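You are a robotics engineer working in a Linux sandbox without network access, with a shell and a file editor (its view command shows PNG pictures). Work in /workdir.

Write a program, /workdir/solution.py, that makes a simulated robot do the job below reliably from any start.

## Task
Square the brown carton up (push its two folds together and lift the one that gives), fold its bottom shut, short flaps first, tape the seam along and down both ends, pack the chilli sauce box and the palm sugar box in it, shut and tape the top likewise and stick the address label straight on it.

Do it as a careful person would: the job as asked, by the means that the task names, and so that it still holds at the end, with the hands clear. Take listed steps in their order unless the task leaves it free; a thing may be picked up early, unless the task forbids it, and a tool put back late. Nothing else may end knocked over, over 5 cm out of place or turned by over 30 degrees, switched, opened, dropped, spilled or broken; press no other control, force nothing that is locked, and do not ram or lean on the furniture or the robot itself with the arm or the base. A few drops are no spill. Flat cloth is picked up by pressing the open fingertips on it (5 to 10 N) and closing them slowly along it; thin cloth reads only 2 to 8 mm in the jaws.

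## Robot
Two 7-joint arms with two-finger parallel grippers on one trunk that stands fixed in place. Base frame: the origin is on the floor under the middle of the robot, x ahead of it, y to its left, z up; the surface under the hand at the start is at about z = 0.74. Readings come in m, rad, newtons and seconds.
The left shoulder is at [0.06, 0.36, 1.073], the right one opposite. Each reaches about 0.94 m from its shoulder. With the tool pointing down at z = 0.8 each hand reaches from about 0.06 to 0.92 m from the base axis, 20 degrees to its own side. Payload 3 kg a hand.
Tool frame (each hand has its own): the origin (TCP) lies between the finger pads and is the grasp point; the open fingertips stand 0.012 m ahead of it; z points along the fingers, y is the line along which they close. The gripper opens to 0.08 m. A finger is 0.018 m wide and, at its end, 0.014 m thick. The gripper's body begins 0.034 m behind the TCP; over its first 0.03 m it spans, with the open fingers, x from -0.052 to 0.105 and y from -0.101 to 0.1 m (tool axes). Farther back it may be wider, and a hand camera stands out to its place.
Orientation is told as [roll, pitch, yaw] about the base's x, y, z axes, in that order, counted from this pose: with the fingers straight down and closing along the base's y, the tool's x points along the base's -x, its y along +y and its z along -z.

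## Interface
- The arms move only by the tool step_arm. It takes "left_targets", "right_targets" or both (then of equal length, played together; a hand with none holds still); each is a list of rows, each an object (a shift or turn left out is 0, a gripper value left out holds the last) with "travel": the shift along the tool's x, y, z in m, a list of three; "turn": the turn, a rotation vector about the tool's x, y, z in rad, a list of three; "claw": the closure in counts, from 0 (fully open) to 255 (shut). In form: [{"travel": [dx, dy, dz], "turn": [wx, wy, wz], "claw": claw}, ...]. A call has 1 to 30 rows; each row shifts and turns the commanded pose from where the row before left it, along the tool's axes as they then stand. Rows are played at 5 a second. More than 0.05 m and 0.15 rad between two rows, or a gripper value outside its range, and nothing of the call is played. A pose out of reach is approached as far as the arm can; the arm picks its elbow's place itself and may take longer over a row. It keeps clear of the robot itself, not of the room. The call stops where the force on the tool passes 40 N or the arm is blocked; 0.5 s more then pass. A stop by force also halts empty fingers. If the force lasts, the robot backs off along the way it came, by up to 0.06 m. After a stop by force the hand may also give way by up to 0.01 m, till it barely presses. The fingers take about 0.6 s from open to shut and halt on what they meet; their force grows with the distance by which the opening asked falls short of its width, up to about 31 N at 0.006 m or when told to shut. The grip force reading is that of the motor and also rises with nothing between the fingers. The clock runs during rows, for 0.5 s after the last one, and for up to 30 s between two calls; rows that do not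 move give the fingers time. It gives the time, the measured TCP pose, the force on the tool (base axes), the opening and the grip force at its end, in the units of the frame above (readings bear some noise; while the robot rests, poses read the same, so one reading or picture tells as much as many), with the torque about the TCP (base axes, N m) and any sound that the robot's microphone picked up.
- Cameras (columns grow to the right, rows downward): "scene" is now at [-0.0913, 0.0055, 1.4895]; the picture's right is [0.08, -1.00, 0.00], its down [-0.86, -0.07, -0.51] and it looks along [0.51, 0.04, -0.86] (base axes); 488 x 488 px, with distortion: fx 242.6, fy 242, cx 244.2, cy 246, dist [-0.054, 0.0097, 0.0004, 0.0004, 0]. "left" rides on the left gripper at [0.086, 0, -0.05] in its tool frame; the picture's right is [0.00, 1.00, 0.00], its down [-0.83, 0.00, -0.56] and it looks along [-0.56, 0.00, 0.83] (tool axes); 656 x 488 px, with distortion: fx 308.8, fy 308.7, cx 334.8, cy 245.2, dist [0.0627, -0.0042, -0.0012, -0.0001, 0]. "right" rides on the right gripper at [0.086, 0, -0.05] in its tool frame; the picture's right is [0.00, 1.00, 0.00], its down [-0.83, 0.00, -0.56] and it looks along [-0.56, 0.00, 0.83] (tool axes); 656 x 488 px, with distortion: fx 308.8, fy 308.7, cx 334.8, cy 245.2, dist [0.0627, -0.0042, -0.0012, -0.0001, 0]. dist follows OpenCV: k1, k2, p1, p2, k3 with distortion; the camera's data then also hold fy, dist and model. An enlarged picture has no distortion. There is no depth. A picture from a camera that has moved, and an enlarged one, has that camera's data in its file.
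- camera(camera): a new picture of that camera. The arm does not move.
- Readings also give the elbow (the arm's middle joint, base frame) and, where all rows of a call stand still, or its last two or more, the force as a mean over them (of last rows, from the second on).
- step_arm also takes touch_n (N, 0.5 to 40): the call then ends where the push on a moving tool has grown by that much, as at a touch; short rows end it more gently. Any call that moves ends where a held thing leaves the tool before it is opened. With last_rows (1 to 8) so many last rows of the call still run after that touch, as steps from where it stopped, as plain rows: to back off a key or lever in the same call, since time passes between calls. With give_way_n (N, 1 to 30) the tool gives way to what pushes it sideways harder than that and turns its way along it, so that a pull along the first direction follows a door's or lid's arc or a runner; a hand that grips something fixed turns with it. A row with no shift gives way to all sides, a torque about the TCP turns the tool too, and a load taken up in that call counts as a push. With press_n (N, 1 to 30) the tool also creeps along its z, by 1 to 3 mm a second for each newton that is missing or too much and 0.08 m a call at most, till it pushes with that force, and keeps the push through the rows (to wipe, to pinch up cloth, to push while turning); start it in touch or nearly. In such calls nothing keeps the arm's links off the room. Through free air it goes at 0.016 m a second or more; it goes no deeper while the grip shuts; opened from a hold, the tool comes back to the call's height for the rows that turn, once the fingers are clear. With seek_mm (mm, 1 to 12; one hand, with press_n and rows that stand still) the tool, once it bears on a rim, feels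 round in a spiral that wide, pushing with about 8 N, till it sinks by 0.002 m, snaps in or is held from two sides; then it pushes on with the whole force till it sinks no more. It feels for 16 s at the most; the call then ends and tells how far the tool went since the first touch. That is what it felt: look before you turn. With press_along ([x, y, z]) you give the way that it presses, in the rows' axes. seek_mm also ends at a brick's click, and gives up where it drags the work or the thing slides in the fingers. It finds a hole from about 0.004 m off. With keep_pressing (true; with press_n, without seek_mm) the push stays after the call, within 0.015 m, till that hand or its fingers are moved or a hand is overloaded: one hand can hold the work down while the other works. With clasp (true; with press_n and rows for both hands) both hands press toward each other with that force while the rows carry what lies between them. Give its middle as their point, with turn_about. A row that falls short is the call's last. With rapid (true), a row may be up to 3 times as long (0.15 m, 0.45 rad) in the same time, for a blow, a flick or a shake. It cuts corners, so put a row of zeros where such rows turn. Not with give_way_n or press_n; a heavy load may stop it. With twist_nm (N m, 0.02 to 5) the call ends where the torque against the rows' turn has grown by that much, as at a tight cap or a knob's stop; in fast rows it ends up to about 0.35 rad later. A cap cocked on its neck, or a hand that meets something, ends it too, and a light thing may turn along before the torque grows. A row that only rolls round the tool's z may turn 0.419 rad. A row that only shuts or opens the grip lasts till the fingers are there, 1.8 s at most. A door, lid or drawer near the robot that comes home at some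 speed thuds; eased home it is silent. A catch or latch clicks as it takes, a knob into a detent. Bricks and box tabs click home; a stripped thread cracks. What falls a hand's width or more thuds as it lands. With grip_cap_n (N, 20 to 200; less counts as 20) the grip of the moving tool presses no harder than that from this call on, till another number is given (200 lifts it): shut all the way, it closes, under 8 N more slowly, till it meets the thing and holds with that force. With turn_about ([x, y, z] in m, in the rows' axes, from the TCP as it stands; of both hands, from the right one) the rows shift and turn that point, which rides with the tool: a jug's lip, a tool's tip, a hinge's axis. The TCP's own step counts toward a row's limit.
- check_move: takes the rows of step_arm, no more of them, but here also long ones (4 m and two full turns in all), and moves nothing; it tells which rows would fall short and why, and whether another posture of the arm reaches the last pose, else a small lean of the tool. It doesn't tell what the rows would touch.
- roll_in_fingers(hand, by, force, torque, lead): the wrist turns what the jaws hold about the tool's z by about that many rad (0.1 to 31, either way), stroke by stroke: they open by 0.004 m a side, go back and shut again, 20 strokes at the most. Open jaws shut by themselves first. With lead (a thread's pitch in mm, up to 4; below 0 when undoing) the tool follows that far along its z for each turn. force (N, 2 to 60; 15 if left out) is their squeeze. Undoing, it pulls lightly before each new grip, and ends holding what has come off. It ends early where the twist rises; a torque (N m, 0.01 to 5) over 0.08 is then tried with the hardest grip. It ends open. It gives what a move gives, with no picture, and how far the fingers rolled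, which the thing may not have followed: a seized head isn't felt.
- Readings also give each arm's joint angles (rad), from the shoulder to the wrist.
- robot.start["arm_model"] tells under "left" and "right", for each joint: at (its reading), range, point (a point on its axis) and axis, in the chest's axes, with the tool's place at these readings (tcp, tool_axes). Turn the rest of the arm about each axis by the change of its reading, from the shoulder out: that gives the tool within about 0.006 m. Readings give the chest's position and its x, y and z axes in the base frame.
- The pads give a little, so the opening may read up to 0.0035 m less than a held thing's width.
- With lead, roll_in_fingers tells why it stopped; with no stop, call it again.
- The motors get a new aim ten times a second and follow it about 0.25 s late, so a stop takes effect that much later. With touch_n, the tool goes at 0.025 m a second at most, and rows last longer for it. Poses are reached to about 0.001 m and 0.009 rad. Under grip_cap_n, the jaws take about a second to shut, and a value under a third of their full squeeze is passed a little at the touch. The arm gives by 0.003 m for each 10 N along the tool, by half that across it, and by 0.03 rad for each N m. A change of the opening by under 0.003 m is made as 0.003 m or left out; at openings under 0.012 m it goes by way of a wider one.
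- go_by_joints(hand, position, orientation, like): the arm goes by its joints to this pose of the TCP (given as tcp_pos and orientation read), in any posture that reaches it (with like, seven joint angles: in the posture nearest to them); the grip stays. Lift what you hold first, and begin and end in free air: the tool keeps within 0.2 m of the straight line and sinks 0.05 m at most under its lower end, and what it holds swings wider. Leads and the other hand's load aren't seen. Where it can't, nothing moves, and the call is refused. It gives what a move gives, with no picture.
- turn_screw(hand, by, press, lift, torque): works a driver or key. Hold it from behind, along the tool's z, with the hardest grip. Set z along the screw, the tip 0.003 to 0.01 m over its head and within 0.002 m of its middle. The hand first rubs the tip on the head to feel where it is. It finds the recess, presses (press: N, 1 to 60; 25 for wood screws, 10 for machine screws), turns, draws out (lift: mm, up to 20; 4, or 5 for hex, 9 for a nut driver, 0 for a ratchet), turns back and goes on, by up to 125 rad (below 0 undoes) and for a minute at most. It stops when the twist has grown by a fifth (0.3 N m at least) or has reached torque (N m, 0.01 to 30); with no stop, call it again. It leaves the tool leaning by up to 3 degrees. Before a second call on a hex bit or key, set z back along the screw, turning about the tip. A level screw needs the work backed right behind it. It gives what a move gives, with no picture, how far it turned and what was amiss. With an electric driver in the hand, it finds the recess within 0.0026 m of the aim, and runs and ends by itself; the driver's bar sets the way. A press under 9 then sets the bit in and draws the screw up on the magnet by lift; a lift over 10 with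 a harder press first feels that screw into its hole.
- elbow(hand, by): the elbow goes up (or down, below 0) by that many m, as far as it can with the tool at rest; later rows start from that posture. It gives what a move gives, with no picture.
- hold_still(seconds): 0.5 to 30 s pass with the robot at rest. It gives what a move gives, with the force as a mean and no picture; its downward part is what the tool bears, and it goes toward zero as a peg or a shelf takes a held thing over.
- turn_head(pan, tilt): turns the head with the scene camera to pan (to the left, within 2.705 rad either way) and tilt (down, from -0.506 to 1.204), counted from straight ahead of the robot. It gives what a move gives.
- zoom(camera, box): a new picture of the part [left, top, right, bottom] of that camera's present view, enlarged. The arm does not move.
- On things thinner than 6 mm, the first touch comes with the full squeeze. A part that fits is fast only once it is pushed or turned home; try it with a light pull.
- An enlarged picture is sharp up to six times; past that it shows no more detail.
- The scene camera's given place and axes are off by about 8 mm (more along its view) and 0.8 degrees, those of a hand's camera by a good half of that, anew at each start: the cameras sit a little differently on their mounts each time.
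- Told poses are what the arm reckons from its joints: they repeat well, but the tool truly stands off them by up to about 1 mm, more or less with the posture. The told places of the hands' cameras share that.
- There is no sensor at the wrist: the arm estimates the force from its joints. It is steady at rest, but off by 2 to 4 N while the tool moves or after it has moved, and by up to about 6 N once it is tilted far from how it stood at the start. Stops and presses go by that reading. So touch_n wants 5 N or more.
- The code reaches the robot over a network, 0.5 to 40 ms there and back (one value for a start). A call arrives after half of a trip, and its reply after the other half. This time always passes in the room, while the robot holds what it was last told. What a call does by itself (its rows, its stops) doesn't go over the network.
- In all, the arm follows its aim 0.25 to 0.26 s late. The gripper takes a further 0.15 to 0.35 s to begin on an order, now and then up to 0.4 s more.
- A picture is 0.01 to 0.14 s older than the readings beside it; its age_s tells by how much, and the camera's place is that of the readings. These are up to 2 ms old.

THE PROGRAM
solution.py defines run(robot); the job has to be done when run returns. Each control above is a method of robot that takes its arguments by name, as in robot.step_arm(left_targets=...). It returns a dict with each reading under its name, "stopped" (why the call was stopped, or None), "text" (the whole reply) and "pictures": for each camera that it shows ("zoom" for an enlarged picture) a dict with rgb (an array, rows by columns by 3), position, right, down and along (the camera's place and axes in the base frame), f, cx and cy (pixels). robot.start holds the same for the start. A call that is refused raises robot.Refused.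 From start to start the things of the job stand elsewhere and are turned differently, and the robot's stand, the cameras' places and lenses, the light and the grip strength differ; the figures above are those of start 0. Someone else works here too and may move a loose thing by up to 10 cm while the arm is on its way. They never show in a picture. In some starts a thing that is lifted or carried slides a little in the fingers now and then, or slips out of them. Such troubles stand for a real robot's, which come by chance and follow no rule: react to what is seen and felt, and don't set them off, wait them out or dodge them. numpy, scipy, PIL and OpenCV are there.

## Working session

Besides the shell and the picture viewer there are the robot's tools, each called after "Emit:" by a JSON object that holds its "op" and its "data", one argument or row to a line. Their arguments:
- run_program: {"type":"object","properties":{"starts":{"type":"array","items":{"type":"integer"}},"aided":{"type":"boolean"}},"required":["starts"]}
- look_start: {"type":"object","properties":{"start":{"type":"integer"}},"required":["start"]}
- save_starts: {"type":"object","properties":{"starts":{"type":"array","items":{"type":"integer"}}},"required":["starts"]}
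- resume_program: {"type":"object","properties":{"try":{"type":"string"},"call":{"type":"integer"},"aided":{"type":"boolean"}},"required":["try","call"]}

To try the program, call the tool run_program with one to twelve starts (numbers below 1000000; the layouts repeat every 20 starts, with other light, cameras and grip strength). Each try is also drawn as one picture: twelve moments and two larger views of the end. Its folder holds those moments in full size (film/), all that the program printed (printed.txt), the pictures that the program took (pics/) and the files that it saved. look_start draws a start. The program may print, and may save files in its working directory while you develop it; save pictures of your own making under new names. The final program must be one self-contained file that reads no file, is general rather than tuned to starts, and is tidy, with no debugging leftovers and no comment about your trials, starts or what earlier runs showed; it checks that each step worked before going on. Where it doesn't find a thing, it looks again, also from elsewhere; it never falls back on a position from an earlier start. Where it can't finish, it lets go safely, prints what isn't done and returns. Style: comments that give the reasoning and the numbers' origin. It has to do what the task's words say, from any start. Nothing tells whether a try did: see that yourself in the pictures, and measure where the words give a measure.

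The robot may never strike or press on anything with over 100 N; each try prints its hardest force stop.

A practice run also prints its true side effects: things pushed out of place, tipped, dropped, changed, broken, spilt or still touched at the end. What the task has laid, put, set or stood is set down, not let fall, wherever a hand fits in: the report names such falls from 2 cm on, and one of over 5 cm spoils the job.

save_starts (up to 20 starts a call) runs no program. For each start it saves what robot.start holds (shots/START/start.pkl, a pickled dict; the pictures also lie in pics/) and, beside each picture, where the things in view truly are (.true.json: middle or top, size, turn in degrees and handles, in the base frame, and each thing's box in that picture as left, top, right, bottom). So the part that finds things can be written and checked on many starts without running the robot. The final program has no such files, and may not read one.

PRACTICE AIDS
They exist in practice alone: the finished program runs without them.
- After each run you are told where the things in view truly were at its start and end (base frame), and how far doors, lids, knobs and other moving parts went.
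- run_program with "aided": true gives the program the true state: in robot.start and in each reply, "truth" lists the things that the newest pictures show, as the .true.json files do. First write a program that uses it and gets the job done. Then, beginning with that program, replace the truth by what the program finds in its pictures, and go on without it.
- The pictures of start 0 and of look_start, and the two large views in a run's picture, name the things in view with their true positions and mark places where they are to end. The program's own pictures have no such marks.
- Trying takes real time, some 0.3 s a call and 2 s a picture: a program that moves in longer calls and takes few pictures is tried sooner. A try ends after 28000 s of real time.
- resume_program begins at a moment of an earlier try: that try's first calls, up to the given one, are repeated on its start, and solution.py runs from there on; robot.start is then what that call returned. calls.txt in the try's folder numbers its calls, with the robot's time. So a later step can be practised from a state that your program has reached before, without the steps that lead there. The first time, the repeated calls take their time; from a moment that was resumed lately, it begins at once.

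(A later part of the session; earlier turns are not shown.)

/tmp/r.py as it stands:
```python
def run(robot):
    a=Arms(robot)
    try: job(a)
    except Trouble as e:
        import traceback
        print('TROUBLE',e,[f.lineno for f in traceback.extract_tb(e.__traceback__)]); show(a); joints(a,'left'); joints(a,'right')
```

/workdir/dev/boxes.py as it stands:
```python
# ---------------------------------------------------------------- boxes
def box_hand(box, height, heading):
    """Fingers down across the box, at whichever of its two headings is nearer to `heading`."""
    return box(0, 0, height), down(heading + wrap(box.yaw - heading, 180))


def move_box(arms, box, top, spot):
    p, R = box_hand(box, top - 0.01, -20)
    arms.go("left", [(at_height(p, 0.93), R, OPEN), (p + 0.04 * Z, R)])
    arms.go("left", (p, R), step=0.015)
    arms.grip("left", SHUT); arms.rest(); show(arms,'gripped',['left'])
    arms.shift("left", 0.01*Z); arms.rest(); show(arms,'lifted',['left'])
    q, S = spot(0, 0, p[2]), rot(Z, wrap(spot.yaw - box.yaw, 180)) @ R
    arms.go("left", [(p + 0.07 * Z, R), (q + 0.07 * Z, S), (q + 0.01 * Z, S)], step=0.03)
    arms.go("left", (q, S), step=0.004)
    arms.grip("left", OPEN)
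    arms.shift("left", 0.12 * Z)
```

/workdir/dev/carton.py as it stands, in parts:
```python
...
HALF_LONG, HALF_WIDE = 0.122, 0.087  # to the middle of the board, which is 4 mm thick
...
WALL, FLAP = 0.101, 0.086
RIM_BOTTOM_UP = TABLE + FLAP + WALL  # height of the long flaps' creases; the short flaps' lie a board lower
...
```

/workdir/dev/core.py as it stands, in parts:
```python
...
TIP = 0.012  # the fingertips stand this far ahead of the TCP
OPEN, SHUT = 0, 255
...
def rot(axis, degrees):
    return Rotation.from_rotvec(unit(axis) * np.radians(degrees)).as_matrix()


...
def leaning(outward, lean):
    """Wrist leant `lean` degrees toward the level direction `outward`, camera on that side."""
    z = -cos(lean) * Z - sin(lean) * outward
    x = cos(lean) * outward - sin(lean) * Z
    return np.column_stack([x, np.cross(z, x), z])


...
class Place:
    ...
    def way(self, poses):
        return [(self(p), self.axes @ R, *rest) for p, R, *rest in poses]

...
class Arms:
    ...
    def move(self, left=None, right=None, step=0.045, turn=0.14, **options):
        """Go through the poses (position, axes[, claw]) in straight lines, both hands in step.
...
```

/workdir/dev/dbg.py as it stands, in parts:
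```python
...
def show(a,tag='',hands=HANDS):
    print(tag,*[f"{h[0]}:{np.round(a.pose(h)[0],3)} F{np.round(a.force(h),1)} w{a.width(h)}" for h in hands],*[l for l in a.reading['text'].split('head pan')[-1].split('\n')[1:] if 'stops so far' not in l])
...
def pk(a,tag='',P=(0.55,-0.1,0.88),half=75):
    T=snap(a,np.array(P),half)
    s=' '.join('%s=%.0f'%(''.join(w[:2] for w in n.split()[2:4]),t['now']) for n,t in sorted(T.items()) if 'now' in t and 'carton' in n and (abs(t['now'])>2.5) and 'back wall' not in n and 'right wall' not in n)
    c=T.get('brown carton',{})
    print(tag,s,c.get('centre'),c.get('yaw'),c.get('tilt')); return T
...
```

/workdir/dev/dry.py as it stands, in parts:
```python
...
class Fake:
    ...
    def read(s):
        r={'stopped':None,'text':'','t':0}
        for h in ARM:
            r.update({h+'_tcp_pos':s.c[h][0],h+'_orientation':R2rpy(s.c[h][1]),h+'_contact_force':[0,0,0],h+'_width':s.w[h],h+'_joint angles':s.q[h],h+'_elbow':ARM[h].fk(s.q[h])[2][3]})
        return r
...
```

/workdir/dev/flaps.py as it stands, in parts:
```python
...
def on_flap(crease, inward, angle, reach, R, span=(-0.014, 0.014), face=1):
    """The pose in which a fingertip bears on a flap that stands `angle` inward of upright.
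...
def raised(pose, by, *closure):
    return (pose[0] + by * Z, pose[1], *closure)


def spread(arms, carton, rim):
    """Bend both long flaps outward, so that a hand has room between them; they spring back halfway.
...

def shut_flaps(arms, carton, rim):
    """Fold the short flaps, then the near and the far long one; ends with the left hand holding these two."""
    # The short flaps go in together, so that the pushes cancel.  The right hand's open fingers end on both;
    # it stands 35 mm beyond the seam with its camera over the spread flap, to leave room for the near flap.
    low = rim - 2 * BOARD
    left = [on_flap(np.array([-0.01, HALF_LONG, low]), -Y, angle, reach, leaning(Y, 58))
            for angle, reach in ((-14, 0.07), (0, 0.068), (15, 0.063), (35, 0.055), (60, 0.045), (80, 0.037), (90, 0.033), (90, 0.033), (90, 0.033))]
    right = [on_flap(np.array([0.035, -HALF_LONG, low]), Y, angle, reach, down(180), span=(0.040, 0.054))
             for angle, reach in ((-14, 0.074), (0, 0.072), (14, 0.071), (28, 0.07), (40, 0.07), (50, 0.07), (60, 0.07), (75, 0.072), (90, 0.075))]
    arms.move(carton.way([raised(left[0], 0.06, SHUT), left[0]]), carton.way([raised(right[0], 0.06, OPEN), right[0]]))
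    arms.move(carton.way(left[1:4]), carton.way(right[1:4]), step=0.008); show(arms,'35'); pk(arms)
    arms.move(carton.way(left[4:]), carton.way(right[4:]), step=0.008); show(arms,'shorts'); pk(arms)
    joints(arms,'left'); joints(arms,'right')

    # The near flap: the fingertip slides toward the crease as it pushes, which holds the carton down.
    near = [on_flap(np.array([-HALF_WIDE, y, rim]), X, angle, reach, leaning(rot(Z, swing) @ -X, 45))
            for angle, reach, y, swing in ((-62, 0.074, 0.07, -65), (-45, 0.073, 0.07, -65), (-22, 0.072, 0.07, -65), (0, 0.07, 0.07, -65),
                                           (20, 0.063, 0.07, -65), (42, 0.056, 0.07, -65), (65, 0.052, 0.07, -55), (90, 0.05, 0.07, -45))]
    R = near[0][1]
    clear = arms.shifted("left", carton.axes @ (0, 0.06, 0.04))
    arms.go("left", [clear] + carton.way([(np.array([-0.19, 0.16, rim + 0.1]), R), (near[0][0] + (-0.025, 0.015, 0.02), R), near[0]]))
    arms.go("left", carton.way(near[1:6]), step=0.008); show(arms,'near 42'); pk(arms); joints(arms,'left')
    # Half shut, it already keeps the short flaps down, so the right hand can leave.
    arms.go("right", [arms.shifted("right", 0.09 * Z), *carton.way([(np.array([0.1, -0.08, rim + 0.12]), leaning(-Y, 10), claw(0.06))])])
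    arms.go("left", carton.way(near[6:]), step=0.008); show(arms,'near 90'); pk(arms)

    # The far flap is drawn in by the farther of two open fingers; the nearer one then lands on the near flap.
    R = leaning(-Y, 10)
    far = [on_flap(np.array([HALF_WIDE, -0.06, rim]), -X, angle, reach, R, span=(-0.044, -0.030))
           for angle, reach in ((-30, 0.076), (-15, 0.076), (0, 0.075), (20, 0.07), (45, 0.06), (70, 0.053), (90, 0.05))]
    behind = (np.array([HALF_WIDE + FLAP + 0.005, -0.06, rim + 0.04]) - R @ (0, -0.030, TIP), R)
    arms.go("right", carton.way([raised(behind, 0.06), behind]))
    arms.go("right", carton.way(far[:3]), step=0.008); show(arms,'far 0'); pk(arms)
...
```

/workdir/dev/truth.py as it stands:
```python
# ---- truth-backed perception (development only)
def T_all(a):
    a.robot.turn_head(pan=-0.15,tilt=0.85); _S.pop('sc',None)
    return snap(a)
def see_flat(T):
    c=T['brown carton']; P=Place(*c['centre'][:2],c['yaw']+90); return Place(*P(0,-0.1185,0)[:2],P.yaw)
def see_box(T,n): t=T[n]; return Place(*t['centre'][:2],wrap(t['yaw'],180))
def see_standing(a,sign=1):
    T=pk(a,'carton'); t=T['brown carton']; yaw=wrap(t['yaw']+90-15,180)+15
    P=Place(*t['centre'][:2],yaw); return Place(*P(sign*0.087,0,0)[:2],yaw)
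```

Emit:
{"op": "resume_program", "data": {
  "try": "040_start21",
  "call": 47,
  "aided": true
}}

```text
start 21: the program ran to its end; ended at 106 s after 22 calls; force stops 1, the hardest at 40 N; side effects: kit carton right bottom is still touched; kit carton front bottom is still touched; picture: runs/045_start21/film.png
truly, at the start (base frame, m): brown carton middle [0.568, -0.043, 0.742], turned -82.0 degrees; chilli sauce box middle [0.486, 0.154, 0.775], turned 1.0 degrees; brown carton inside top [0.524, -0.049, 0.828], turned -82.0 degrees; palm sugar box middle [0.529, 0.325, 0.765], turned 56.0 degrees; address label middle [0.673, 0.227, 0.815], turned -98.0 degrees; label feeder middle [0.699, 0.223, 0.777], turned -98.0 degrees; brown carton back wall middle [0.592, -0.211, 0.752], turned to 178.0 degrees (shut 90.0, open 0.0); brown carton back top flap middle [0.685, -0.198, 0.752], turned to 0.0 degrees (shut 90.0, open 0.0); brown carton front top flap middle [0.661, -0.029, 0.742], turned to 0.0 degrees (shut 90.0, open 0.0); brown carton left wall middle [0.564, -0.008, 0.749], turned to 2.0 degrees (shut 90.0, open 0.0); brown carton left top flap middle [0.653, 0.005, 0.749], turned to 0.0 degrees (shut 90.0, open 0.0); brown carton back bottom flap middle [0.499, -0.224, 0.752], turned to 0.0 degrees (shut 90.0, open 0.0); leaflet middle [0.899, -0.094, 0.873], turned -103.0 degrees; brown carton front bottom flap middle [0.476, -0.056, 0.742], turned to 0.0 degrees (shut 90.0, open 0.0); brown carton left bottom flap middle [0.474, -0.02, 0.749], turned to 0.0 degrees (shut 90.0, open 0.0); jar lid middle [0.615, 0.67, 0.755], turned -90.0 degrees
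truly, at the end (base frame, m): brown carton middle [0.509, -0.087, 0.876], turned -86.0 degrees; chilli sauce box middle [0.52, 0.426, 0.775], turned 0.0 degrees; palm sugar box middle [0.529, 0.325, 0.765], turned 56.0 degrees; brown carton right bottom flap middle [0.605, -0.17, 0.942], turned to 63.9 degrees (shut 90.0, open 0.0); brown carton front bottom flap middle [0.501, -0.087, 0.969], turned to -11.6 degrees (shut 90.0, open 0.0); brown carton left bottom flap middle [0.588, 0.0, 0.95], turned to 52.1 degrees (shut 90.0, open 0.0); brown carton right wall middle [0.604, -0.209, 0.876], turned to 85.5 degrees (shut 90.0, open 0.0); brown carton left wall middle [0.588, 0.034, 0.876], turned to 85.5 degrees (shut 90.0, open 0.0); brown carton back bottom flap middle [0.713, -0.086, 0.959], turned to -43.1 degrees (shut 90.0, open 0.0); brown carton back wall middle [0.683, -0.088, 0.876], turned to 94.5 degrees (shut 90.0, open 0.0); brown carton front top flap middle [0.51, -0.087, 0.783], turned to 0.7 degrees (shut 90.0, open 0.0); brown carton left top flap middle [0.588, 0.034, 0.787], turned to 0.0 degrees (shut 90.0, open 0.0); brown carton right top flap middle [0.604, -0.209, 0.787], turned to 0.0 degrees (shut 90.0, open 0.0); brown carton back top flap middle [0.682, -0.088, 0.783], turned to 0.8 degrees (shut 90.0, open 0.0); label feeder middle [0.699, 0.223, 0.777], turned -98.0 degrees; leaflet middle [0.899, -0.094, 0.873], turned -103.0 degrees
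truly, parts that move: brown carton back wall turns from 90 (shut) to 0 (open) degrees: 178 at the start, 87.9 to 178 on the way, 94.5 at the end; brown carton back top flap turns from 90 (shut) to 0 (open) degrees: 0 at the start, 0 to 4 on the way, 0.8 at the end; brown carton front top flap turns from 90 (shut) to 0 (open) degrees: 0 at the start, -4.9 to 1.4 on the way, 0.7 at the end; brown carton left wall turns from 90 (shut) to 0 (open) degrees: 2 at the start, 2 to 92.1 on the way, 85.5 at the end; brown carton left top flap turns from 90 (shut) to 0 (open) degrees: 0 at the start, 0 to 0 on the way, 0 at the end; brown carton back bottom flap turns from 90 (shut) to 0 (open) degrees: 0 at the start, -88.4 to 0 on the way, -43.1 at the end; brown carton front bottom flap turns from 90 (shut) to 0 (open) degrees: 0 at the start, -88.2 to 28.1 on the way, -11.6 at the end; brown carton left bottom flap turns from 90 (shut) to 0 (open) degrees: 0 at the start, 0 to 89.5 on the way, 52.1 at the end
carton lewa=90 [0.445, -0.103, 0.876] -75.0 90
(0.5290, -0.0805, 15.0 deg)
out l:[ 0.38  -0.115  0.946] F[ 3.4 -0.3  3.7] w0.0 r:[ 0.676 -0.044  0.945] F[-1.1 -0.9  4.1] w0.0
 babo=-88 frbo=-88 lewa=88 [0.448, -0.102, 0.876] -75.0 90
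carton babo=-43 frbo=-43 lewa=88 [0.448, -0.101, 0.876] -75.0 90
(0.5320, -0.0785, 15.0 deg)
35 l:[0.494 0.018 0.978] F[-0.4  3.1  7. ] w0.0 r:[ 0.579 -0.118  1.   ] F[ 1.4 -3.4  1.7] w0.0799
 babo=-43 frbo=-43 lebo=34 lewa=89 ribo=26 [0.447, -0.1, 0.877] -74.0 90
shorts l:[0.495 0.014 0.94 ] F[-2.2  0.2  1.3] w0.0 r:[ 0.566 -0.07   0.939] F[ 0.9 -2.9  6.5] w0.0797
 babo=-43 frbo=-43 lebo=89 lewa=91 ribo=89 [0.447, -0.096, 0.876] -73.0 90
left q [-0.76  0.88  1.14  2.52 -0.7  -0.29 -0.56] elbow [0.3  0.49 1.25]
right q [ 0.29  0.28  0.24  2.08 -0.1   0.8  -2.81] elbow [ 0.21 -0.29  1.36]
near 42 l:[ 0.45  -0.021  0.987] F[-1.6 -2.4  2.8] w0.0 r:[ 0.566 -0.068  0.938] F[-0.1  0.6  5.4] w0.0799
 babo=-43 bato=3 frbo=28 lebo=90 lewa=92 ribo=89 [0.461, -0.095, 0.876] -74.0 90
left q [-0.46  0.16  1.24  2.65  0.09 -0.35 -0.26] elbow [0.16 0.32 1.38]
near 90 l:[ 0.47  -0.016  0.944] F[-0.8 -1.4 -0.8] w0.0 r:[ 0.649 -0.13   1.047] F[-0.1  0.   2. ] w0.06
 babo=-43 frbo=4 lebo=54 lewa=90 ribo=52 [0.503, -0.09, 0.876] -81.0 90
far 0 l:[ 0.47  -0.017  0.944] F[ 0.3 -2.7 -1.6] w0.0 r:[ 0.606 -0.122  1.013] F[0.9 1.2 0. ] w0.06
 babo=-43 frbo=3 lebo=53 lewa=89 ribo=51 [0.503, -0.089, 0.876] -81.0 90
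TROUBLE stopped in row 14 (right hand): the force on the tool passed its limit at 40 N (the readings are from after the stop); the commanded pose is now the measured one [448, 457, 410, 154, 143]
 l:[ 0.469 -0.017  0.945] F[ 1.6 -0.7 -3.2] w0.0 r:[ 0.553 -0.137  0.978] F[0.7 0.  2. ] w0.0598 stopped in row 14 (right hand): the force on the tool passed its limit at 40 N (the readings are from after the stop); the commanded pose is now the measured one
left q [ 0.36  0.3   0.64  2.48  0.9  -0.57 -0.62] elbow [0.19 0.26 1.35]
right q [ 0.3   0.11  0.08  2.19  0.19  0.88 -1.56] elbow [ 0.17 -0.32  1.38]
```

```bash
cd /workdir/runs; for d in 00[7-9]* 01* 02[0-2]*; do echo "== $d"; grep -h -E "(lebo|ribo|frbo|babo)=" $d/printed.txt | cut -c1-130 | head -14; done | head -150; cat ../dev/e2.py
```

```text
== 007_start17
== 008_start17
== 009_start17
== 010_start17
== 011_start17
== 012_start17
== 013_start17
== 014_start17
== 015_start1
== 016_start1
== 017_start1
== 018_start1
== 019_start1
== 020_start1
== 021_start1
== 022_start1
def flap_way(hinge,inw,R,angs,r=0.06,side=1,ys=(-.014,.014)):
    """side=1: finger on the outer face; -1: on the inner face; R may be a function of the angle"""
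    out=[]
    for a in angs:
        rr=r
        if isinstance(a,tuple): a,rr=a
        Ra=R(a) if callable(R) else R
        corners=np.array([[x,y,0.012] for x in(-.009,.009) for y in ys])@Ra.T
        d=np.cos(rad(a))*Z+np.sin(rad(a))*inw; n=side*(np.sin(rad(a))*Z-np.cos(rad(a))*inw)
        w=np.exp(-(corners@n-(corners@n).min())/0.001); k=(corners*w[:,None]).sum(0)/w.sum()
        out.append((hinge+rr*d+0.002*n-k,Ra))
    return out
def pk(b,tag='',P=None):
    b.snap(np.array([0.55,-0.1,0.92]) if P is None else P,60); T=b.truth
    s=' '.join('%s=%.0f'%(''.join(w[:2] for w in n.split()[2:4]),t['now']) for n,t in sorted(T.items()) if 'now' in t and 'carton' in n and (abs(t['now'])>2.5) and 'back wall' not in n and 'right wall' not in n)
    print(tag,s,T.get('brown carton',{}).get('centre'),T.get('brown carton',{}).get('yaw'))
def leaning(s,y,g): return tool(-(np.cos(rad(g))*Z+np.sin(rad(g))*s*y),s*np.cos(rad(g))*y-np.sin(rad(g))*Z)
def edge_way(hinge,inw,R,angs,L=0.086,press=0.002,pt=(0,0,0.012)):
    return [(hinge+L*(np.cos(rad(a))*Z+np.sin(rad(a))*inw)+(-press+0.002*np.sin(rad(a)))*Z-R@pt,R) for a in angs]
def spread(b,c,to=-80):
    Rl,Rr=leaning(1,Y,15),leaning(-1,Y,15)
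    A=[10,0,-20,-40,-60,to]
    wl=flap_way(c+0.087*Y,-Y,Rl,A,side=-1); wr=flap_way(c-0.087*Y,Y,Rr,A,side=-1)
    b.move((c+0.2*Y+0.15*Z,Rl,255),(c-0.2*Y+0.15*Z,Rr,255))
    b.move([(wl[0][0]+0.06*Z,Rl),wl[0]],[(wr[0][0]+0.06*Z,Rr),wr[0]]); b.move(wl,wr,v=0.01)
    b.move([wl[-2],wl[-3],(wl[-3][0]+0.1*Z,None)],[wr[-2],wr[-3],(wr[-3][0]+0.1*Z,None)],v=0.02)
def shorts(b,c):
    b.go('right',c-0.3*Y+0.12*Z,leaning(-1,Y,60),0)
    R=down(-90)
    for s in(-1,1):
        hinge=c+s*0.122*X-0.004*Z
        w=edge_way(hinge,-s*X,R,[0,10,20,30,45,60,75,90,104,90,75,60,50])
        b.move([(w[0][0]+0.04*Z,R),(w[0][0]+0.01*Z,R)]); b.move(w[0],v=0.003); b.show('edge',['left'])
        b.move(w[1:],v=0.008); b.by('left',0.07*Z,v=0.02); pk(b,'pre')
    R=rot(Y,-23)@down(-90)
    p=c+0.032*X+0.025*Y-0.002*Z; p[2]-=(R@[0,0.02,0.012])[2]
    b.move([(p+0.11*Z,R,128),(p+0.06*Z,R)])
    b.move((p+0.03*Z,R),v=0.006); pk(b,'half')
    b.move((p,R),v=0.006); b.show('flat',['left']); pk(b,90)

def face_way(hinge,inw,steps,xs=(-.009,.009),ys=(-.014,.014)):
    out=[]
    for a,r,R in steps:
        corners=np.array([[x,y,0.012] for x in xs for y in ys])@R.T
        d=np.cos(rad(a))*Z+np.sin(rad(a))*inw; n=np.sin(rad(a))*Z-np.cos(rad(a))*inw
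        out.append((hinge+(r-corners.mean(0)@d)*d+(0.002-(corners@n).min())*n,R))
    return out
def longs(b,c):
    L=lambda g:leaning(-1,Y,g)
    h=c-0.087*Y+0.04*X
    w=face_way(h,Y,[(-50,.072,L(60)),(-30,.072,L(60)),(0,.066,L(60)),(20,.059,L(60)),(45,.052,L(60))])
    b.move(right=(w[0][0]-0.04*Y,w[0][1]))
    b.move(right=w,v=0.008); b.show(45); pk(b)
    b.by('left',0.12*Z+0.02*Y,v=0.02); pk(b,'left up')
    b.go('left',c-0.075*X+0.14*Z+0.15*Y,rot(Y,-10)@down(0),64)
    w=face_way(h,Y,[(60,.05,L(55)),(75,.048,L(50)),(90,.047,L(45))])
    b.move(right=w,v=0.008); b.show(90); pk(b)
    R=rot(Y,-10)@down(0); h=c+0.087*Y-0.075*X
    K=[h+0.088*(np.cos(rad(a))*Z-np.sin(rad(a))*Y)+0.002*Y-0.008*Z for a in(-50,-38,-20,0)]
    K+=[h+r*(np.cos(rad(a))*Z-np.sin(rad(a))*Y)+0.002*(np.cos(rad(a))*Y+np.sin(rad(a))*Z) for a,r in((20,.072),(45,.064),(70,.059),(90,.057))]
    w=[(k-R@[0,0.03,0.012]+0.0015*Z,R) for k in K]
    b.move([(w[0][0]+0.05*Z,R),w[0]],v=0.02)
    b.move(w[1:4],v=0.008); b.show(0); pk(b)
    b.move(w[4:],v=0.008); b.show(90); pk(b)
    b.by('right',0.08*Z-0.08*Y,v=0.02); b.show(); pk(b,'right off')
```

```bash
cd /workdir/runs; for d in 00[7-9]* 01* 02[0-2]*; do echo "== $d"; grep -h -E "=-?[0-9]+" $d/printed.txt | cut -c1-120 | head -12; done | head -120
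```

```text
== 007_start17
babofl=0 batofl=0 bawa=178 frbofl=0 frtofl=0 lebofl=0 letofl=0 lewa=2
babofl=0 batofl=0 bawa=178 frbofl=0 frtofl=0 lebofl=0 letofl=0 lewa=2
babofl=0 batofl=0 bawa=178 frbofl=0 frtofl=0 lebofl=0 letofl=0 lewa=2
babofl=0 batofl=0 bawa=178 frbofl=0 frtofl=0 lebofl=0 letofl=0 lewa=2
== 008_start17
babofl=0 batofl=0 bawa=178 frbofl=0 frtofl=0 lebofl=0 letofl=0 lewa=2 ribofl=-0
babofl=0 batofl=0 bawa=178 frbofl=0 frtofl=0 lebofl=0 letofl=0 lewa=2 ribofl=-0
babofl=0 batofl=0 bawa=178 frbofl=-0 frtofl=-0 lebofl=0 letofl=0 lewa=2 ribofl=-0
babofl=0 batofl=0 bawa=178 frbofl=-0 frtofl=-0 lebofl=0 letofl=0 lewa=2
== 009_start17
== 010_start17
babofl=0 batofl=0 bawa=178 frbofl=0 frtofl=0 lebofl=0 letofl=0 lewa=2 ribofl=-0
babofl=0 batofl=0 bawa=172 frbofl=0 frtofl=0 lebofl=0 letofl=0 lewa=8 ribofl=0
babofl=0 batofl=0 bawa=163 frbofl=0 frtofl=0 lebofl=0 letofl=0 lewa=17 ribofl=0
babofl=0 batofl=0 bawa=146 frbofl=0 frtofl=0 lebofl=0 letofl=0 lewa=34 ribofl=0 riwa=34
babofl=0 batofl=0 bawa=146 frbofl=0 frtofl=0 lebofl=0 letofl=0 lewa=34 ribofl=0 riwa=34
== 011_start17
babofl=0 batofl=0 bawa=147 frbofl=0 frtofl=0 lebofl=0 letofl=0 lewa=33 ribofl=0 riwa=33
babofl=0 batofl=0 bawa=149 frbofl=0 frtofl=0 lebofl=0 letofl=0 lewa=31 ribofl=0 riwa=31
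babofl=0 batofl=0 bawa=159 frbofl=0 frtofl=0 lebofl=0 letofl=0 lewa=21 ribofl=0 riwa=21
babofl=0 batofl=0 bawa=174 frbofl=-0 frtofl=-0 lebofl=0 letofl=0 lewa=6 ribofl=0
babofl=0 batofl=0 bawa=174 frbofl=-0 frtofl=-0 lebofl=0 letofl=0 lewa=6 ribofl=0
babofl=0 batofl=0 bawa=174 frbofl=-0 frtofl=-0 lebofl=0 letofl=0 lewa=6 ribofl=0
== 012_start17
babofl=0 batofl=0 bawa=149 frbofl=0 frtofl=-0 lebofl=0 letofl=0 lewa=31 ribofl=0 riwa=31
babofl=0 batofl=0 bawa=130 frtofl=-0 lebofl=0 letofl=0 lewa=50 ribofl=0 ritofl=0 riwa=50
babofl=0 batofl=0 bawa=109 frbofl=0 frtofl=-0 lebofl=0 letofl=0 lewa=71 ribofl=0 ritofl=0 riwa=71
babofl=0 batofl=0 bawa=87 frbofl=0 frtofl=-0 lebofl=0 letofl=0 lewa=93 ribofl=0 riwa=93
babofl=0 batofl=0 bawa=72 frbofl=0 frtofl=-0 lebofl=0 letofl=0 lewa=108 ribofl=0 ritofl=0 riwa=108
babofl=0 batofl=0 bawa=56 frbofl=0 frtofl=-0 lebofl=0 letofl=0 lewa=124 ribofl=0 ritofl=0 riwa=124
babofl=0 batofl=0 bawa=72 frbofl=0 frtofl=-0 lebofl=0 letofl=0 lewa=108 ribofl=0 ritofl=0 riwa=108
babofl=0 batofl=0 bawa=88 frbofl=0 frtofl=-0 lebofl=0 letofl=0 lewa=92 ribofl=0 ritofl=0 riwa=92
babofl=0 batofl=0 bawa=141 frtofl=1 lebofl=0 letofl=0 lewa=39 ribofl=0 ritofl=0 riwa=39
== 013_start17
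babofl=0 batofl=0 bawa=71 frbofl=0 frtofl=-0 lebofl=0 letofl=0 lewa=109 ribofl=0 ritofl=0 riwa=109
babofl=0 batofl=0 bawa=86 frbofl=0 frtofl=-0 lebofl=0 letofl=0 lewa=94 ribofl=0 riwa=94
babofl=0 batofl=0 bawa=97 frbofl=0 frtofl=-0 lebofl=0 letofl=0 lewa=83 ribofl=0 riwa=83
babofl=0 batofl=0 bawa=108 frbofl=0 frtofl=-0 lebofl=0 letofl=0 lewa=72 ribofl=0 riwa=72
babofl=0 batofl=0 bawa=118 frbofl=0 frtofl=-0 lebofl=0 letofl=0 lewa=62 ribofl=0 ritofl=0 riwa=62
babofl=0 batofl=0 bawa=128 frbofl=0 frtofl=-0 lebofl=0 letofl=0 lewa=52 ribofl=0 ritofl=0 riwa=52
== 014_start17
babofl=0 bawa=55 frbofl=0 frtofl=-0 lebofl=0 letofl=0 lewa=125 ribofl=0 ritofl=0 riwa=125
babofl=0 bawa=58 frbofl=0 frtofl=-0 lebofl=0 letofl=0 lewa=122 ribofl=0 ritofl=0 riwa=122
babofl=0 bawa=102 frbofl=0 frtofl=-0 lebofl=0 letofl=0 lewa=78 ribofl=1 ritofl=-0 riwa=78
babofl=0 bawa=102 frbofl=0 frtofl=-0 lebofl=0 letofl=0 lewa=78 ribofl=1 ritofl=-0 riwa=78
babofl=0 bawa=102 frbofl=0 frtofl=-0 lebofl=0 letofl=0 lewa=78 ribofl=1 ritofl=-0 riwa=78
babofl=0 bawa=102 frbofl=0 frtofl=-0 lebofl=0 letofl=0 lewa=78 ribofl=1 ritofl=-0 riwa=78
babofl=0 bawa=108 frbofl=0 frtofl=-0 lebofl=0 letofl=0 lewa=72 ribofl=2 ritofl=-0 riwa=72
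babofl=0 bawa=112 frbofl=0 frtofl=-0 lebofl=0 letofl=0 lewa=68 ribofl=2 ritofl=-0 riwa=68
== 015_start1
 babofl=0 batofl=0 bawa=68 frbofl=0 frtofl=0 lebofl=0 letofl=0 lewa=112 ribofl=0 ritofl=0 riwa=112
 babofl=0 batofl=0 bawa=53 frbofl=0 frtofl=0 lebofl=0 letofl=0 lewa=127 ribofl=0 ritofl=0 riwa=127
 babofl=0 batofl=0 bawa=64 frbofl=0 frtofl=0 lebofl=0 letofl=0 lewa=116 ribofl=0 ritofl=0 riwa=116
 babofl=0 batofl=0 bawa=72 frbofl=0 frtofl=0 lebofl=0 letofl=0 lewa=108 ribofl=0 ritofl=0 riwa=108
 babofl=0 batofl=0 bawa=93 frbofl=0 frtofl=0 lebofl=0 letofl=0 lewa=87 ribofl=0 ritofl=0 riwa=87
100 babofl=0 batofl=0 bawa=85 frbofl=0 frtofl=0 lebofl=0 letofl=0 lewa=95 ribofl=0 ritofl=0 riwa=95
95 babofl=0 batofl=0 bawa=90 frbofl=0 frtofl=0 lebofl=0 letofl=0 lewa=90 ribofl=0 ritofl=0 riwa=90
90 babofl=0 batofl=0 bawa=95 frbofl=0 frtofl=0 lebofl=0 letofl=0 lewa=85 ribofl=0 ritofl=0 riwa=85
85 babofl=0 batofl=0 bawa=100 frbofl=0 frtofl=-0 lebofl=0 letofl=0 lewa=80 ribofl=0 ritofl=0 riwa=80
80 babofl=0 batofl=0 bawa=105 frbofl=0 frtofl=-0 lebofl=0 letofl=0 lewa=75 ribofl=0 ritofl=0 riwa=75
75 babofl=0 batofl=0 bawa=110 frbofl=0 frtofl=-0 lebofl=0 letofl=0 lewa=70 ribofl=0 riwa=70
== 016_start1
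 babofl=0 batofl=0 bawa=50 frbofl=0 frtofl=0 lebofl=0 letofl=0 lewa=130 ribofl=0 ritofl=0 riwa=130 ('brown', [0.572, -0.
 babofl=0 batofl=0 bawa=76 frbofl=0 frtofl=0 lebofl=0 letofl=0 lewa=104 ribofl=0 ritofl=0 riwa=104 ('brown', [0.574, -0.
right off babofl=0 batofl=0 bawa=97 frbofl=0 frtofl=0 lebofl=0 letofl=0 lewa=83 ribofl=0 ritofl=0 riwa=83 ('brown', [0.5
right in babofl=0 batofl=0 bawa=97 frbofl=0 frtofl=0 lebofl=0 letofl=0 lewa=83 ribofl=0 ritofl=0 riwa=83 ('brown', [0.57
left in babofl=0 batofl=0 bawa=97 frbofl=0 frtofl=0 lebofl=0 letofl=0 lewa=83 ribofl=0 ritofl=0 riwa=83 ('brown', [0.575
 babofl=0 batofl=0 bawa=97 frbofl=0 frtofl=0 lebofl=0 letofl=0 lewa=83 ribofl=0 ritofl=0 riwa=83 ('brown', [0.575, -0.00
 babofl=0 batofl=0 bawa=100 frbofl=0 frtofl=0 lebofl=0 letofl=0 lewa=80 ribofl=0 ritofl=0 riwa=80 ('brown', [0.577, -0.0
 babofl=0 batofl=0 bawa=130 frbofl=0 frtofl=0 lebofl=0 letofl=1 lewa=50 ribofl=0 ritofl=0 riwa=50 ('brown', [0.55, -0.00
 babofl=0 batofl=0 bawa=158 frbofl=-0 frtofl=-0 lebofl=0 letofl=1 lewa=22 ribofl=0 ritofl=0 riwa=22 ('brown', [0.51, 0.0
 babofl=0 batofl=0 bawa=161 frbofl=-0 frtofl=-0 lebofl=0 letofl=1 lewa=19 ribofl=0 ritofl=0 riwa=19 ('brown', [0.511, 0.
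 babofl=0 batofl=0 bawa=161 frbofl=-0 frtofl=0 lebofl=0 letofl=1 lewa=19 ribofl=0 ritofl=0 riwa=19 ('brown', [0.511, 0.0
== 017_start1
 babofl=0 batofl=0 bawa=85 frbofl=0 frtofl=0 lebofl=0 letofl=0 lewa=95 ribofl=0 ritofl=0 riwa=95 ('brown', [0.571, -0.04
right in babofl=0 batofl=0 bawa=84 frbofl=0 frtofl=0 lebofl=0 letofl=0 lewa=96 ribofl=0 ritofl=0 riwa=96 ('brown', [0.57
leaned babofl=0 batofl=0 bawa=73 frbofl=0 frtofl=0 lebofl=0 letofl=0 lewa=107 ribofl=0 ritofl=0 riwa=107 ('brown', [0.57
left off babofl=0 batofl=0 bawa=74 frbofl=0 frtofl=0 lebofl=0 letofl=0 lewa=106 ribofl=0 ritofl=0 riwa=106 ('brown', [0.
left off babofl=0 batofl=0 bawa=74 frbofl=0 frtofl=0 lebofl=0 letofl=0 lewa=106 ribofl=0 ritofl=0 riwa=106 ('brown', [0.
left in babofl=-0 batofl=-0 bawa=178 frbofl=0 frtofl=-0 lebofl=0 letofl=0 lewa=2 ribofl=0 ritofl=0 riwa=2 ('brown', [0.5
 babofl=0 batofl=0 bawa=178 frbofl=0 frtofl=-0 lebofl=0 letofl=0 lewa=2 ribofl=0 ritofl=0 riwa=2 ('brown', [0.551, -0.01
 babofl=0 batofl=0 bawa=166 frbofl=0 frtofl=-0 lebofl=0 letofl=0 lewa=14 ribofl=0 ritofl=0 riwa=14 ('brown', [0.549, -0.
 babofl=0 batofl=0 bawa=166 frbofl=0 frtofl=-0 lebofl=0 letofl=0 lewa=14 ribofl=0 ritofl=0 riwa=14 ('brown', [0.549, -0.
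 babofl=0 batofl=0 bawa=166 frbofl=0 frtofl=-0 lebofl=0 letofl=0 lewa=14 ribofl=0 ritofl=0 riwa=14 ('brown', [0.549, -0.
 babofl=0 batofl=0 bawa=166 frbofl=0 frtofl=-0 lebofl=0 letofl=0 lewa=14 ribofl=0 ritofl=0 riwa=14 ('brown', [0.549, -0.
 babofl=0 batofl=0 bawa=166 frbofl=0 frtofl=-0 lebofl=0 letofl=0 lewa=14 ribofl=0 ritofl=0 riwa=14 ('brown', [0.549, -0.
== 018_start1
 babofl=0 batofl=0 bawa=94 frbofl=0 frtofl=0 lebofl=0 letofl=0 lewa=86 ribofl=0 ritofl=0 riwa=86 ('brown', [0.571, 0.037
 babofl=0 batofl=0 bawa=92 frbofl=0 frtofl=0 lebofl=0 letofl=0 lewa=88 ribofl=0 ritofl=0 riwa=88 ('brown', [0.571, 0.016
 babofl=0 batofl=0 bawa=98 frbofl=0 frtofl=0 lebofl=0 letofl=0 lewa=82 ribofl=0 ritofl=0 riwa=82 ('brown', [0.57, 0.003,
right in babofl=0 batofl=2 bawa=178 frbofl=0 frtofl=2 lebofl=0 letofl=-2 lewa=2 ribofl=0 ritofl=-1 riwa=2 ('brown', [0.4
left in babofl=0 batofl=1 bawa=178 frbofl=0 frtofl=1 lebofl=0 letofl=-1 lewa=2 ribofl=0 ritofl=-0 riwa=2 ('brown', [0.52
 babofl=0 batofl=1 bawa=178 frbofl=0 frtofl=1 lebofl=0 letofl=-1 lewa=2 ribofl=0 ritofl=-0 riwa=2 ('brown', [0.521, -0.0
 babofl=0 batofl=1 bawa=154 frbofl=0 frtofl=1 lebofl=0 letofl=-1 lewa=26 ribofl=0 ritofl=0 riwa=26 ('brown', [0.556, -0.
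 babofl=0 batofl=0 bawa=166 frbofl=0 frtofl=1 lebofl=0 letofl=0 lewa=14 ribofl=0 ritofl=1 riwa=14 ('brown', [0.551, -0.0
 babofl=0 batofl=-0 bawa=162 frbofl=0 frtofl=1 lebofl=0 letofl=0 lewa=18 ribofl=0 ritofl=1 riwa=18 ('brown', [0.551, -0.
== 019_start1
 babofl=0 batofl=0 bawa=84 frbofl=0 frtofl=0 lebofl=0 letofl=0 lewa=96 ribofl=0 ritofl=0 riwa=96 ('brown', [0.571, 0.036
 babofl=0 batofl=0 bawa=58 frbofl=0 frtofl=0 lebofl=0 letofl=0 lewa=122 ribofl=0 ritofl=0 riwa=122 ('brown', [0.572, 0.0
 babofl=0 batofl=0 bawa=45 frbofl=0 frtofl=0 lebofl=0 letofl=0 lewa=135 ribofl=0 ritofl=0 riwa=135 ('brown', [0.575, 0.0
 babofl=0 batofl=0 bawa=60 frbofl=0 frtofl=0 lebofl=0 letofl=0 lewa=120 ribofl=0 ritofl=0 riwa=120 ('brown', [0.571, 0.0
 babofl=0 batofl=0 bawa=82 frbofl=0 frtofl=0 lebofl=0 letofl=0 lewa=98 ribofl=0 ritofl=0 riwa=98 ('brown', [0.571, 0.027
 babofl=0 batofl=0 bawa=92 frbofl=0 frtofl=0 lebofl=0 letofl=0 lewa=88 ribofl=0 ritofl=0 riwa=88 ('brown', [0.571, 0.016
 babofl=0 batofl=0 bawa=97 frbofl=0 frtofl=0 lebofl=0 letofl=0 lewa=83 ribofl=0 ritofl=0 riwa=83 ('brown', [0.572, 0.002
right in babofl=0 batofl=0 bawa=95 frbofl=0 frtofl=0 lebofl=0 letofl=0 lewa=85 ribofl=0 ritofl=0 riwa=85 ('brown', [0.57
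left in babofl=0 batofl=0 bawa=90 frbofl=0 frtofl=0 lebofl=0 letofl=0 lewa=90 ribofl=0 ritofl=0 riwa=90 ('brown', [0.571
 babofl=0 batofl=0 bawa=90 frbofl=0 frtofl=0 lebofl=0 letofl=0 lewa=90 ribofl=0 ritofl=0 riwa=90 ('brown', [0.572, -0.01
 babofl=0 batofl=0 bawa=89 frbofl=0 frtofl=0 lebofl=0 letofl=0 lewa=91 ribofl=0 ritofl=0 riwa=91 ('brown', [0.541, -0.01
 babofl=0 batofl=0 bawa=89 frbofl=0 frtofl=0 lebofl=0 letofl=0 lewa=91 ribofl=0 ritofl=0 riwa=91 ('brown', [0.541, -0.01
== 020_start1
 babofl=0 batofl=0 bawa=89 frbofl=0 frtofl=1 lebofl=0 lewa=91 ribofl=0 riwa=91 [0.54, -0.014, 0.876] 180.0
out75 babofl=0 batofl=0 bawa=97 frbofl=13 frtofl=11 lebofl=0 letofl=0 lewa=83 ribofl=0 ritofl=-0 riwa=83 [0.541, 0.039, 
rel babofl=-0 batofl=1 bawa=98 frbofl=-1 frtofl=1 lebofl=0 letofl=0 lewa=82 ribofl=0 ritofl=-0 riwa=82 [0.541, -0.013, 0
90 babofl=-1 batofl=-0 bawa=99 frbofl=-1 frtofl=1 lebofl=-0 letofl=0 lewa=81 ribofl=12 ritofl=-0 riwa=81 [0.607, -0.01, 
rel babofl=-1 batofl=0 bawa=99 frbofl=-1 frtofl=1 lebofl=-0 lewa=81 ribofl=9 ritofl=-0 riwa=81 [0.607, -0.01, 0.876] -17
125 babofl=-1 batofl=-1 bawa=94 frbofl=1 frtofl=2 lebofl=-0 letofl=0 lewa=86 ribofl=45 ritofl=-0 riwa=86 [0.606, -0.018,
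rel babofl=-1 batofl=-1 bawa=94 frbofl=1 frtofl=2 lebofl=-0 lewa=86 ribofl=28 ritofl=-0 riwa=86 [0.606, -0.018, 0.876] 1
135 babofl=-1 batofl=-0 bawa=94 frbofl=1 frtofl=1 lebofl=-1 letofl=0 lewa=86 ribofl=28 ritofl=-0 riwa=86 [0.606, -0.019,
rel babofl=-1 batofl=-0 bawa=94 frbofl=1 frtofl=1 lebofl=-1 letofl=0 lewa=86 ribofl=28 riwa=86 [0.606, -0.019, 0.876] 17
```

```bash
cd /workdir/runs; for d in 021* 022* 023* 024* 025*; do echo "== $d"; grep -h -E "(lebo|ribo|frbo|babo)[a-z]*=|^[0-9a-z]+ t[0-9]" $d/printed.txt | sed -E 's/ [a-z]+=-?[012]\b//g' | cut -c1-150 | head -16; done | head -70
```

```text
== 021_start1
out70 babofl=-68 bawa=90 frbofl=-68 lewa=90 riwa=90 [0.542, -0.015, 0.876] -180.0
rel babofl=-32 bawa=90 frbofl=-32 lewa=90 riwa=90 [0.543, -0.014, 0.876] -180.0
edge t69 r: [ 0.42  -0.101  1.022] F[-0.9, 0.2, 3.3] w0.0796
30 t70 r: [ 0.463 -0.101  1.011] F[-2.3, -0.9, 4.2] w0.0796
30 babofl=-32 bawa=90 frbofl=-32 lewa=90 ribofl=29 riwa=90 [0.543, -0.014, 0.876] -180.0
90 t74 r: [ 0.506 -0.102  0.935] F[-2.1, 0.6, 4.4] w0.0796
90 babofl=-32 bawa=92 frbofl=-32 lewa=88 ribofl=91 riwa=88 [0.542, -0.01, 0.876] -178.0
rel babofl=-32 bawa=94 frbofl=-32 lewa=86 ribofl=45 riwa=86 [0.551, -0.009, 0.876] -178.0
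120 t79 r: [ 0.475 -0.101  0.916] F[0.8, 1.1, 8.1] w0.0796
120 babofl=-32 bawa=92 frbofl=-32 lewa=88 ribofl=134 riwa=88 [0.567, -0.012, 0.876] -180.0
rel babofl=-32 bawa=92 frbofl=-32 lewa=88 ribofl=68 riwa=88 [0.559, -0.01, 0.876] -179.0
edge t85 r: [ 0.665 -0.101  1.02 ] F[-0.9, -0.5, 1.3] w0.0796
30 t87 r: [ 0.622 -0.101  1.01 ] F[-0.9, -0.7, 1.2] w0.0796
30 babofl=-32 bawa=92 frbofl=-32 lewa=88 ribofl=68 riwa=88 [0.559, -0.01, 0.876] -179.0
90 t90 r: [ 0.578 -0.101  0.936] F[-1.6, -0.1, 0.3] w0.0796
90 babofl=-32 bawa=92 frbofl=-32 lewa=88 ribofl=68 riwa=88 [0.559, -0.01, 0.876] -179.0
== 022_start1
rel babofl=-21 bawa=94 frbofl=-20 lewa=86 ribofl=43 riwa=86 [0.542, -0.008, 0.876] -178.0
rel babofl=-21 bawa=94 frbofl=-20 lebofl=43 lewa=86 ribofl=43 riwa=86 [0.547, -0.009, 0.876] -179.0
rel babofl=-10 bawa=95 frbofl=-10 lebofl=41 lewa=85 ribofl=41 riwa=85 [0.578, -0.018, 0.876] 178.0
== 023_start1
spread babo=-38 frbo=-38 lewa=90 [0.542, -0.014, 0.876] -180.0
edge t68 l: [ 0.421 -0.101  1.021] F[0.2, -0.2, 5.5] w0.0
near babo=-38 frbo=-38 lewa=87 ribo=52 [0.543, -0.011, 0.876] -179.0
edge t80 l: [ 0.644 -0.082  1.014] F[0.6, 0.7, 8.3] w0.0203
45 babo=-38 frbo=-38 lewa=87 ribo=52 [0.543, -0.011, 0.876] -179.0
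flat t84 l: [ 0.558 -0.081  0.927] F[1.1, 0.7, 5.0] w0.02
90 babo=-38 frbo=-37 lewa=88 ribo=96 [0.54, -0.013, 0.876] -179.0
0 t90 l: [ 0.558 -0.08   0.926] F[0.5, 1.3, 4.8] w0.02 r: [ 0.583 -0.206  0.986] F[1.2, -4.9, -0.6] w0.0793
 babo=-6 frbo=-37 lewa=88 ribo=96 [0.54, -0.01, 0.877] -179.0
15 t91 l: [ 0.558 -0.08   0.926] F[1.3, 1.3, 4.0] w0.02 r: [ 0.583 -0.19   0.984] F[1.5, -6.0, 1.7] w0.0793
 babo=9 frbo=-37 lewa=88 ribo=96 [0.54, -0.01, 0.877] -179.0
30 t92 l: [ 0.558 -0.08   0.927] F[-0.6, 1.4, 5.6] w0.02 r: [ 0.583 -0.172  0.986] F[2.4, -6.1, -1.5] w0.0793
 babo=20 frbo=-37 lewa=88 ribo=96 [0.535, -0.003, 0.88] -175.0
40 t93 l: [ 0.558 -0.08   0.927] F[-1.1, 2.5, 6.0] w0.02 r: [ 0.584 -0.159  0.988] F[2.8, -7.3, -1.1] w0.0793
 babo=25 frbo=-37 lewa=88 ribo=96 [0.531, 0.004, 0.882] -172.0
== 024_start1
spread babo=-38 frbo=-38 lewa=90 [0.541, -0.014, 0.876] -180.0
edge t68 l: [ 0.422 -0.102  1.021] F[-0.4, -0.5, 6.3] w0.0
pre babo=-38 frbo=-38 lewa=88 ribo=52 [0.541, -0.011, 0.876] -179.0
edge t80 l: [ 0.665 -0.101  1.021] F[-0.7, 0.8, 6.0] w0.0
pre babo=-38 frbo=-37 lebo=56 lewa=88 ribo=52 [0.531, -0.013, 0.876] -178.0
half babo=-38 frbo=-37 lebo=62 lewa=88 ribo=67 [0.531, -0.012, 0.876] -178.0
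flat t93 l: [ 0.575 -0.076  0.93 ] F[0.5, -0.4, 5.1] w0.04
90 babo=-38 frbo=-38 lebo=89 lewa=88 ribo=89 [0.531, -0.013, 0.876] -178.0
0 t98 l: [ 0.575 -0.075  0.929] F[0.2, 1.1, 4.3] w0.04 r: [ 0.582 -0.206  0.985] F[-0.2, -5.6, 0.0] w0.0796
 babo=-4 frbo=-38 lebo=90 lewa=88 ribo=90 [0.531, -0.012, 0.876] -178.0
15 t100 l: [ 0.575 -0.075  0.928] F[0.1, 0.8, 4.2] w0.04 r: [ 0.582 -0.19   0.985] F[-0.2, -5.9, 0.7] w0.0798
 babo=11 frbo=-38 lebo=90 lewa=88 ribo=90 [0.531, -0.011, 0.876] -178.0
30 t101 l: [ 0.575 -0.075  0.929] F[-0.2, 1.7, 4.2] w0.04 r: [ 0.582 -0.172  0.986] F[-0.2, -5.8, -0.7] w0.0796
 babo=22 frbo=-38 lebo=92 lewa=88 ribo=92 [0.531, -0.008, 0.876] -178.0
40 t102 l: [ 0.575 -0.075  0.929] F[0.7, 1.8, 4.2] w0.04 r: [ 0.583 -0.159  0.987] F[0.4, -6.0, -0.2] w0.0798
 babo=27 frbo=-38 lebo=94 lewa=88 ribo=93 [0.531, -0.001, 0.876] -178.0
== 025_start1
45 t99 l: [ 0.575 -0.075  0.929] F[0.8, 0.6, 4.2] w0.04 r: [ 0.574 -0.164  0.976] F[-1.9, -5.2, 6.5] w0.0798
 babo=39 frbo=-38 lebo=89 lewa=88 ribo=90 [0.531, -0.011, 0.876] -178.0
left up babo=36 frbo=-38 frto=3 lebo=83 lewa=88 ribo=88 [0.531, -0.008, 0.876] -178.0
90 t105 l: [0.459 0.05  1.065] F[1.1, -1.7, 0.0] w0.0601 r: [ 0.575 -0.148  0.948] F[-1.3, -1.9, 9.2] w0.0798
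 babo=83 frbo=-38 frto=3 lebo=89 lewa=88 ribo=90 [0.531, -0.008, 0.876] -178.0
0 t110 l: [ 0.458 -0.041  1.018] F[0.7, 2.2, -0.8] w0.0603 r: [ 0.575 -0.149  0.948] F[-1.5, -3.4, 7.4] w0.0798
 babo=84 lebo=89 lewa=88 ribo=90 [0.531, -0.009, 0.877] -178.0
90 t113 l: [ 0.457 -0.102  0.944] F[0.9, 0.2, 8.1] w0.0595 r: [ 0.575 -0.148  0.945] F[0.3, -1.9, 1.5] w0.0796
 babo=88 frbo=88 lebo=90 lewa=88 ribo=90 [0.531, -0.008, 0.876] -178.0
right off babo=88 frbo=88 lebo=90 lewa=88 ribo=90 [0.531, -0.009, 0.876] -178.0
```

```bash
cd /workdir/dev; python3 - <<'EOF'
s=open('flaps.py').read()
old=s[s.index("def spread("):s.index("def shut_flaps")]
new='''def spread(arms, carton, rim, both):
    """Bend the far long flap outward, and with `both` the near one too; they spring back halfway.

    The empty carton weighs 1 N, so the pushes must cancel, or else the left hand pins the near flap
    by its edge.  The hands lean apart diagonally, which keeps the left wrist from the right forearm.
    """
    near, far = [[on_flap(np.array([side * HALF_WIDE, 0, rim]), -side * X, angle, reach, R, face=-1)
                  for angle, reach in ((16, 0.072), (16, 0.072), (0, 0.07), (-20, 0.068), (-40, 0.066), (-65, 0.064), (-90, 0.062))]
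                 for side, R in ((-1, leaning(rot(Z, -60) @ -X, 28)), (1, leaning(rot(Z, -45) @ X, 20)))]
    if not both:
        R = near[0][1]
        pin = np.array([-HALF_WIDE, 0.02, rim + FLAP - 0.002]) - R @ (0.009, 0, TIP)
        near = [(pin + 0.01 * Z, R)] + [(pin, R)] * (len(far) - 1)
    ways = carton.way(near), carton.way(far)
    arms.move(*[[raised(way[0], 0.07, SHUT), way[0]] for way in ways])
    arms.move(*[way[1] for way in ways], step=0.003); show(arms,'pinned')
    arms.move(*[way[2:] for way in ways], step=0.01); show(arms,'out'); pk(arms)
    arms.move(*[[way[-2], way[-3], raised(way[-3], 0.08)] for way in ways], step=0.025)


'''
s=s.replace(old,new)
s=s.replace("np.array([-0.01, HALF_LONG, low]), -Y, angle, reach, leaning(Y, 58))","np.array([0.018, HALF_LONG, low]), -Y, angle, reach, leaning(Y, 60))")
s=s.replace("(15, 0.063), (35, 0.055), (60, 0.045), (80, 0.037), (90, 0.033), (90, 0.033), (90, 0.033))","(15, 0.061), (35, 0.051), (60, 0.04), (80, 0.03), (90, 0.027), (90, 0.027), (90, 0.027))")
s=s.replace("    R = near[0][1]\n    clear","    near = near if both else near[2:]\n    R = near[0][1]\n    clear")
s=s.replace("def shut_flaps(arms, carton, rim):","def shut_flaps(arms, carton, rim, both):")
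s=s.replace("near[1:6]","near[1:-2]").replace("near[6:]","near[-2:]")
open('flaps.py','w').write(s)
EOF
cat > /tmp/x.py <<'EOF'
def job(a):
    c=see_standing(a); print(c)
    spread(a,c,RIM_BOTTOM_UP,False); c=see_standing(a); print(c)
    shut_flaps(a,c,RIM_BOTTOM_UP,False)
EOF
./mk.sh core.py dbg.py truth.py boxes.py carton.py flaps.py gun.py /tmp/r.py /tmp/x.py
```

```text
466 /workdir/solution.py
```

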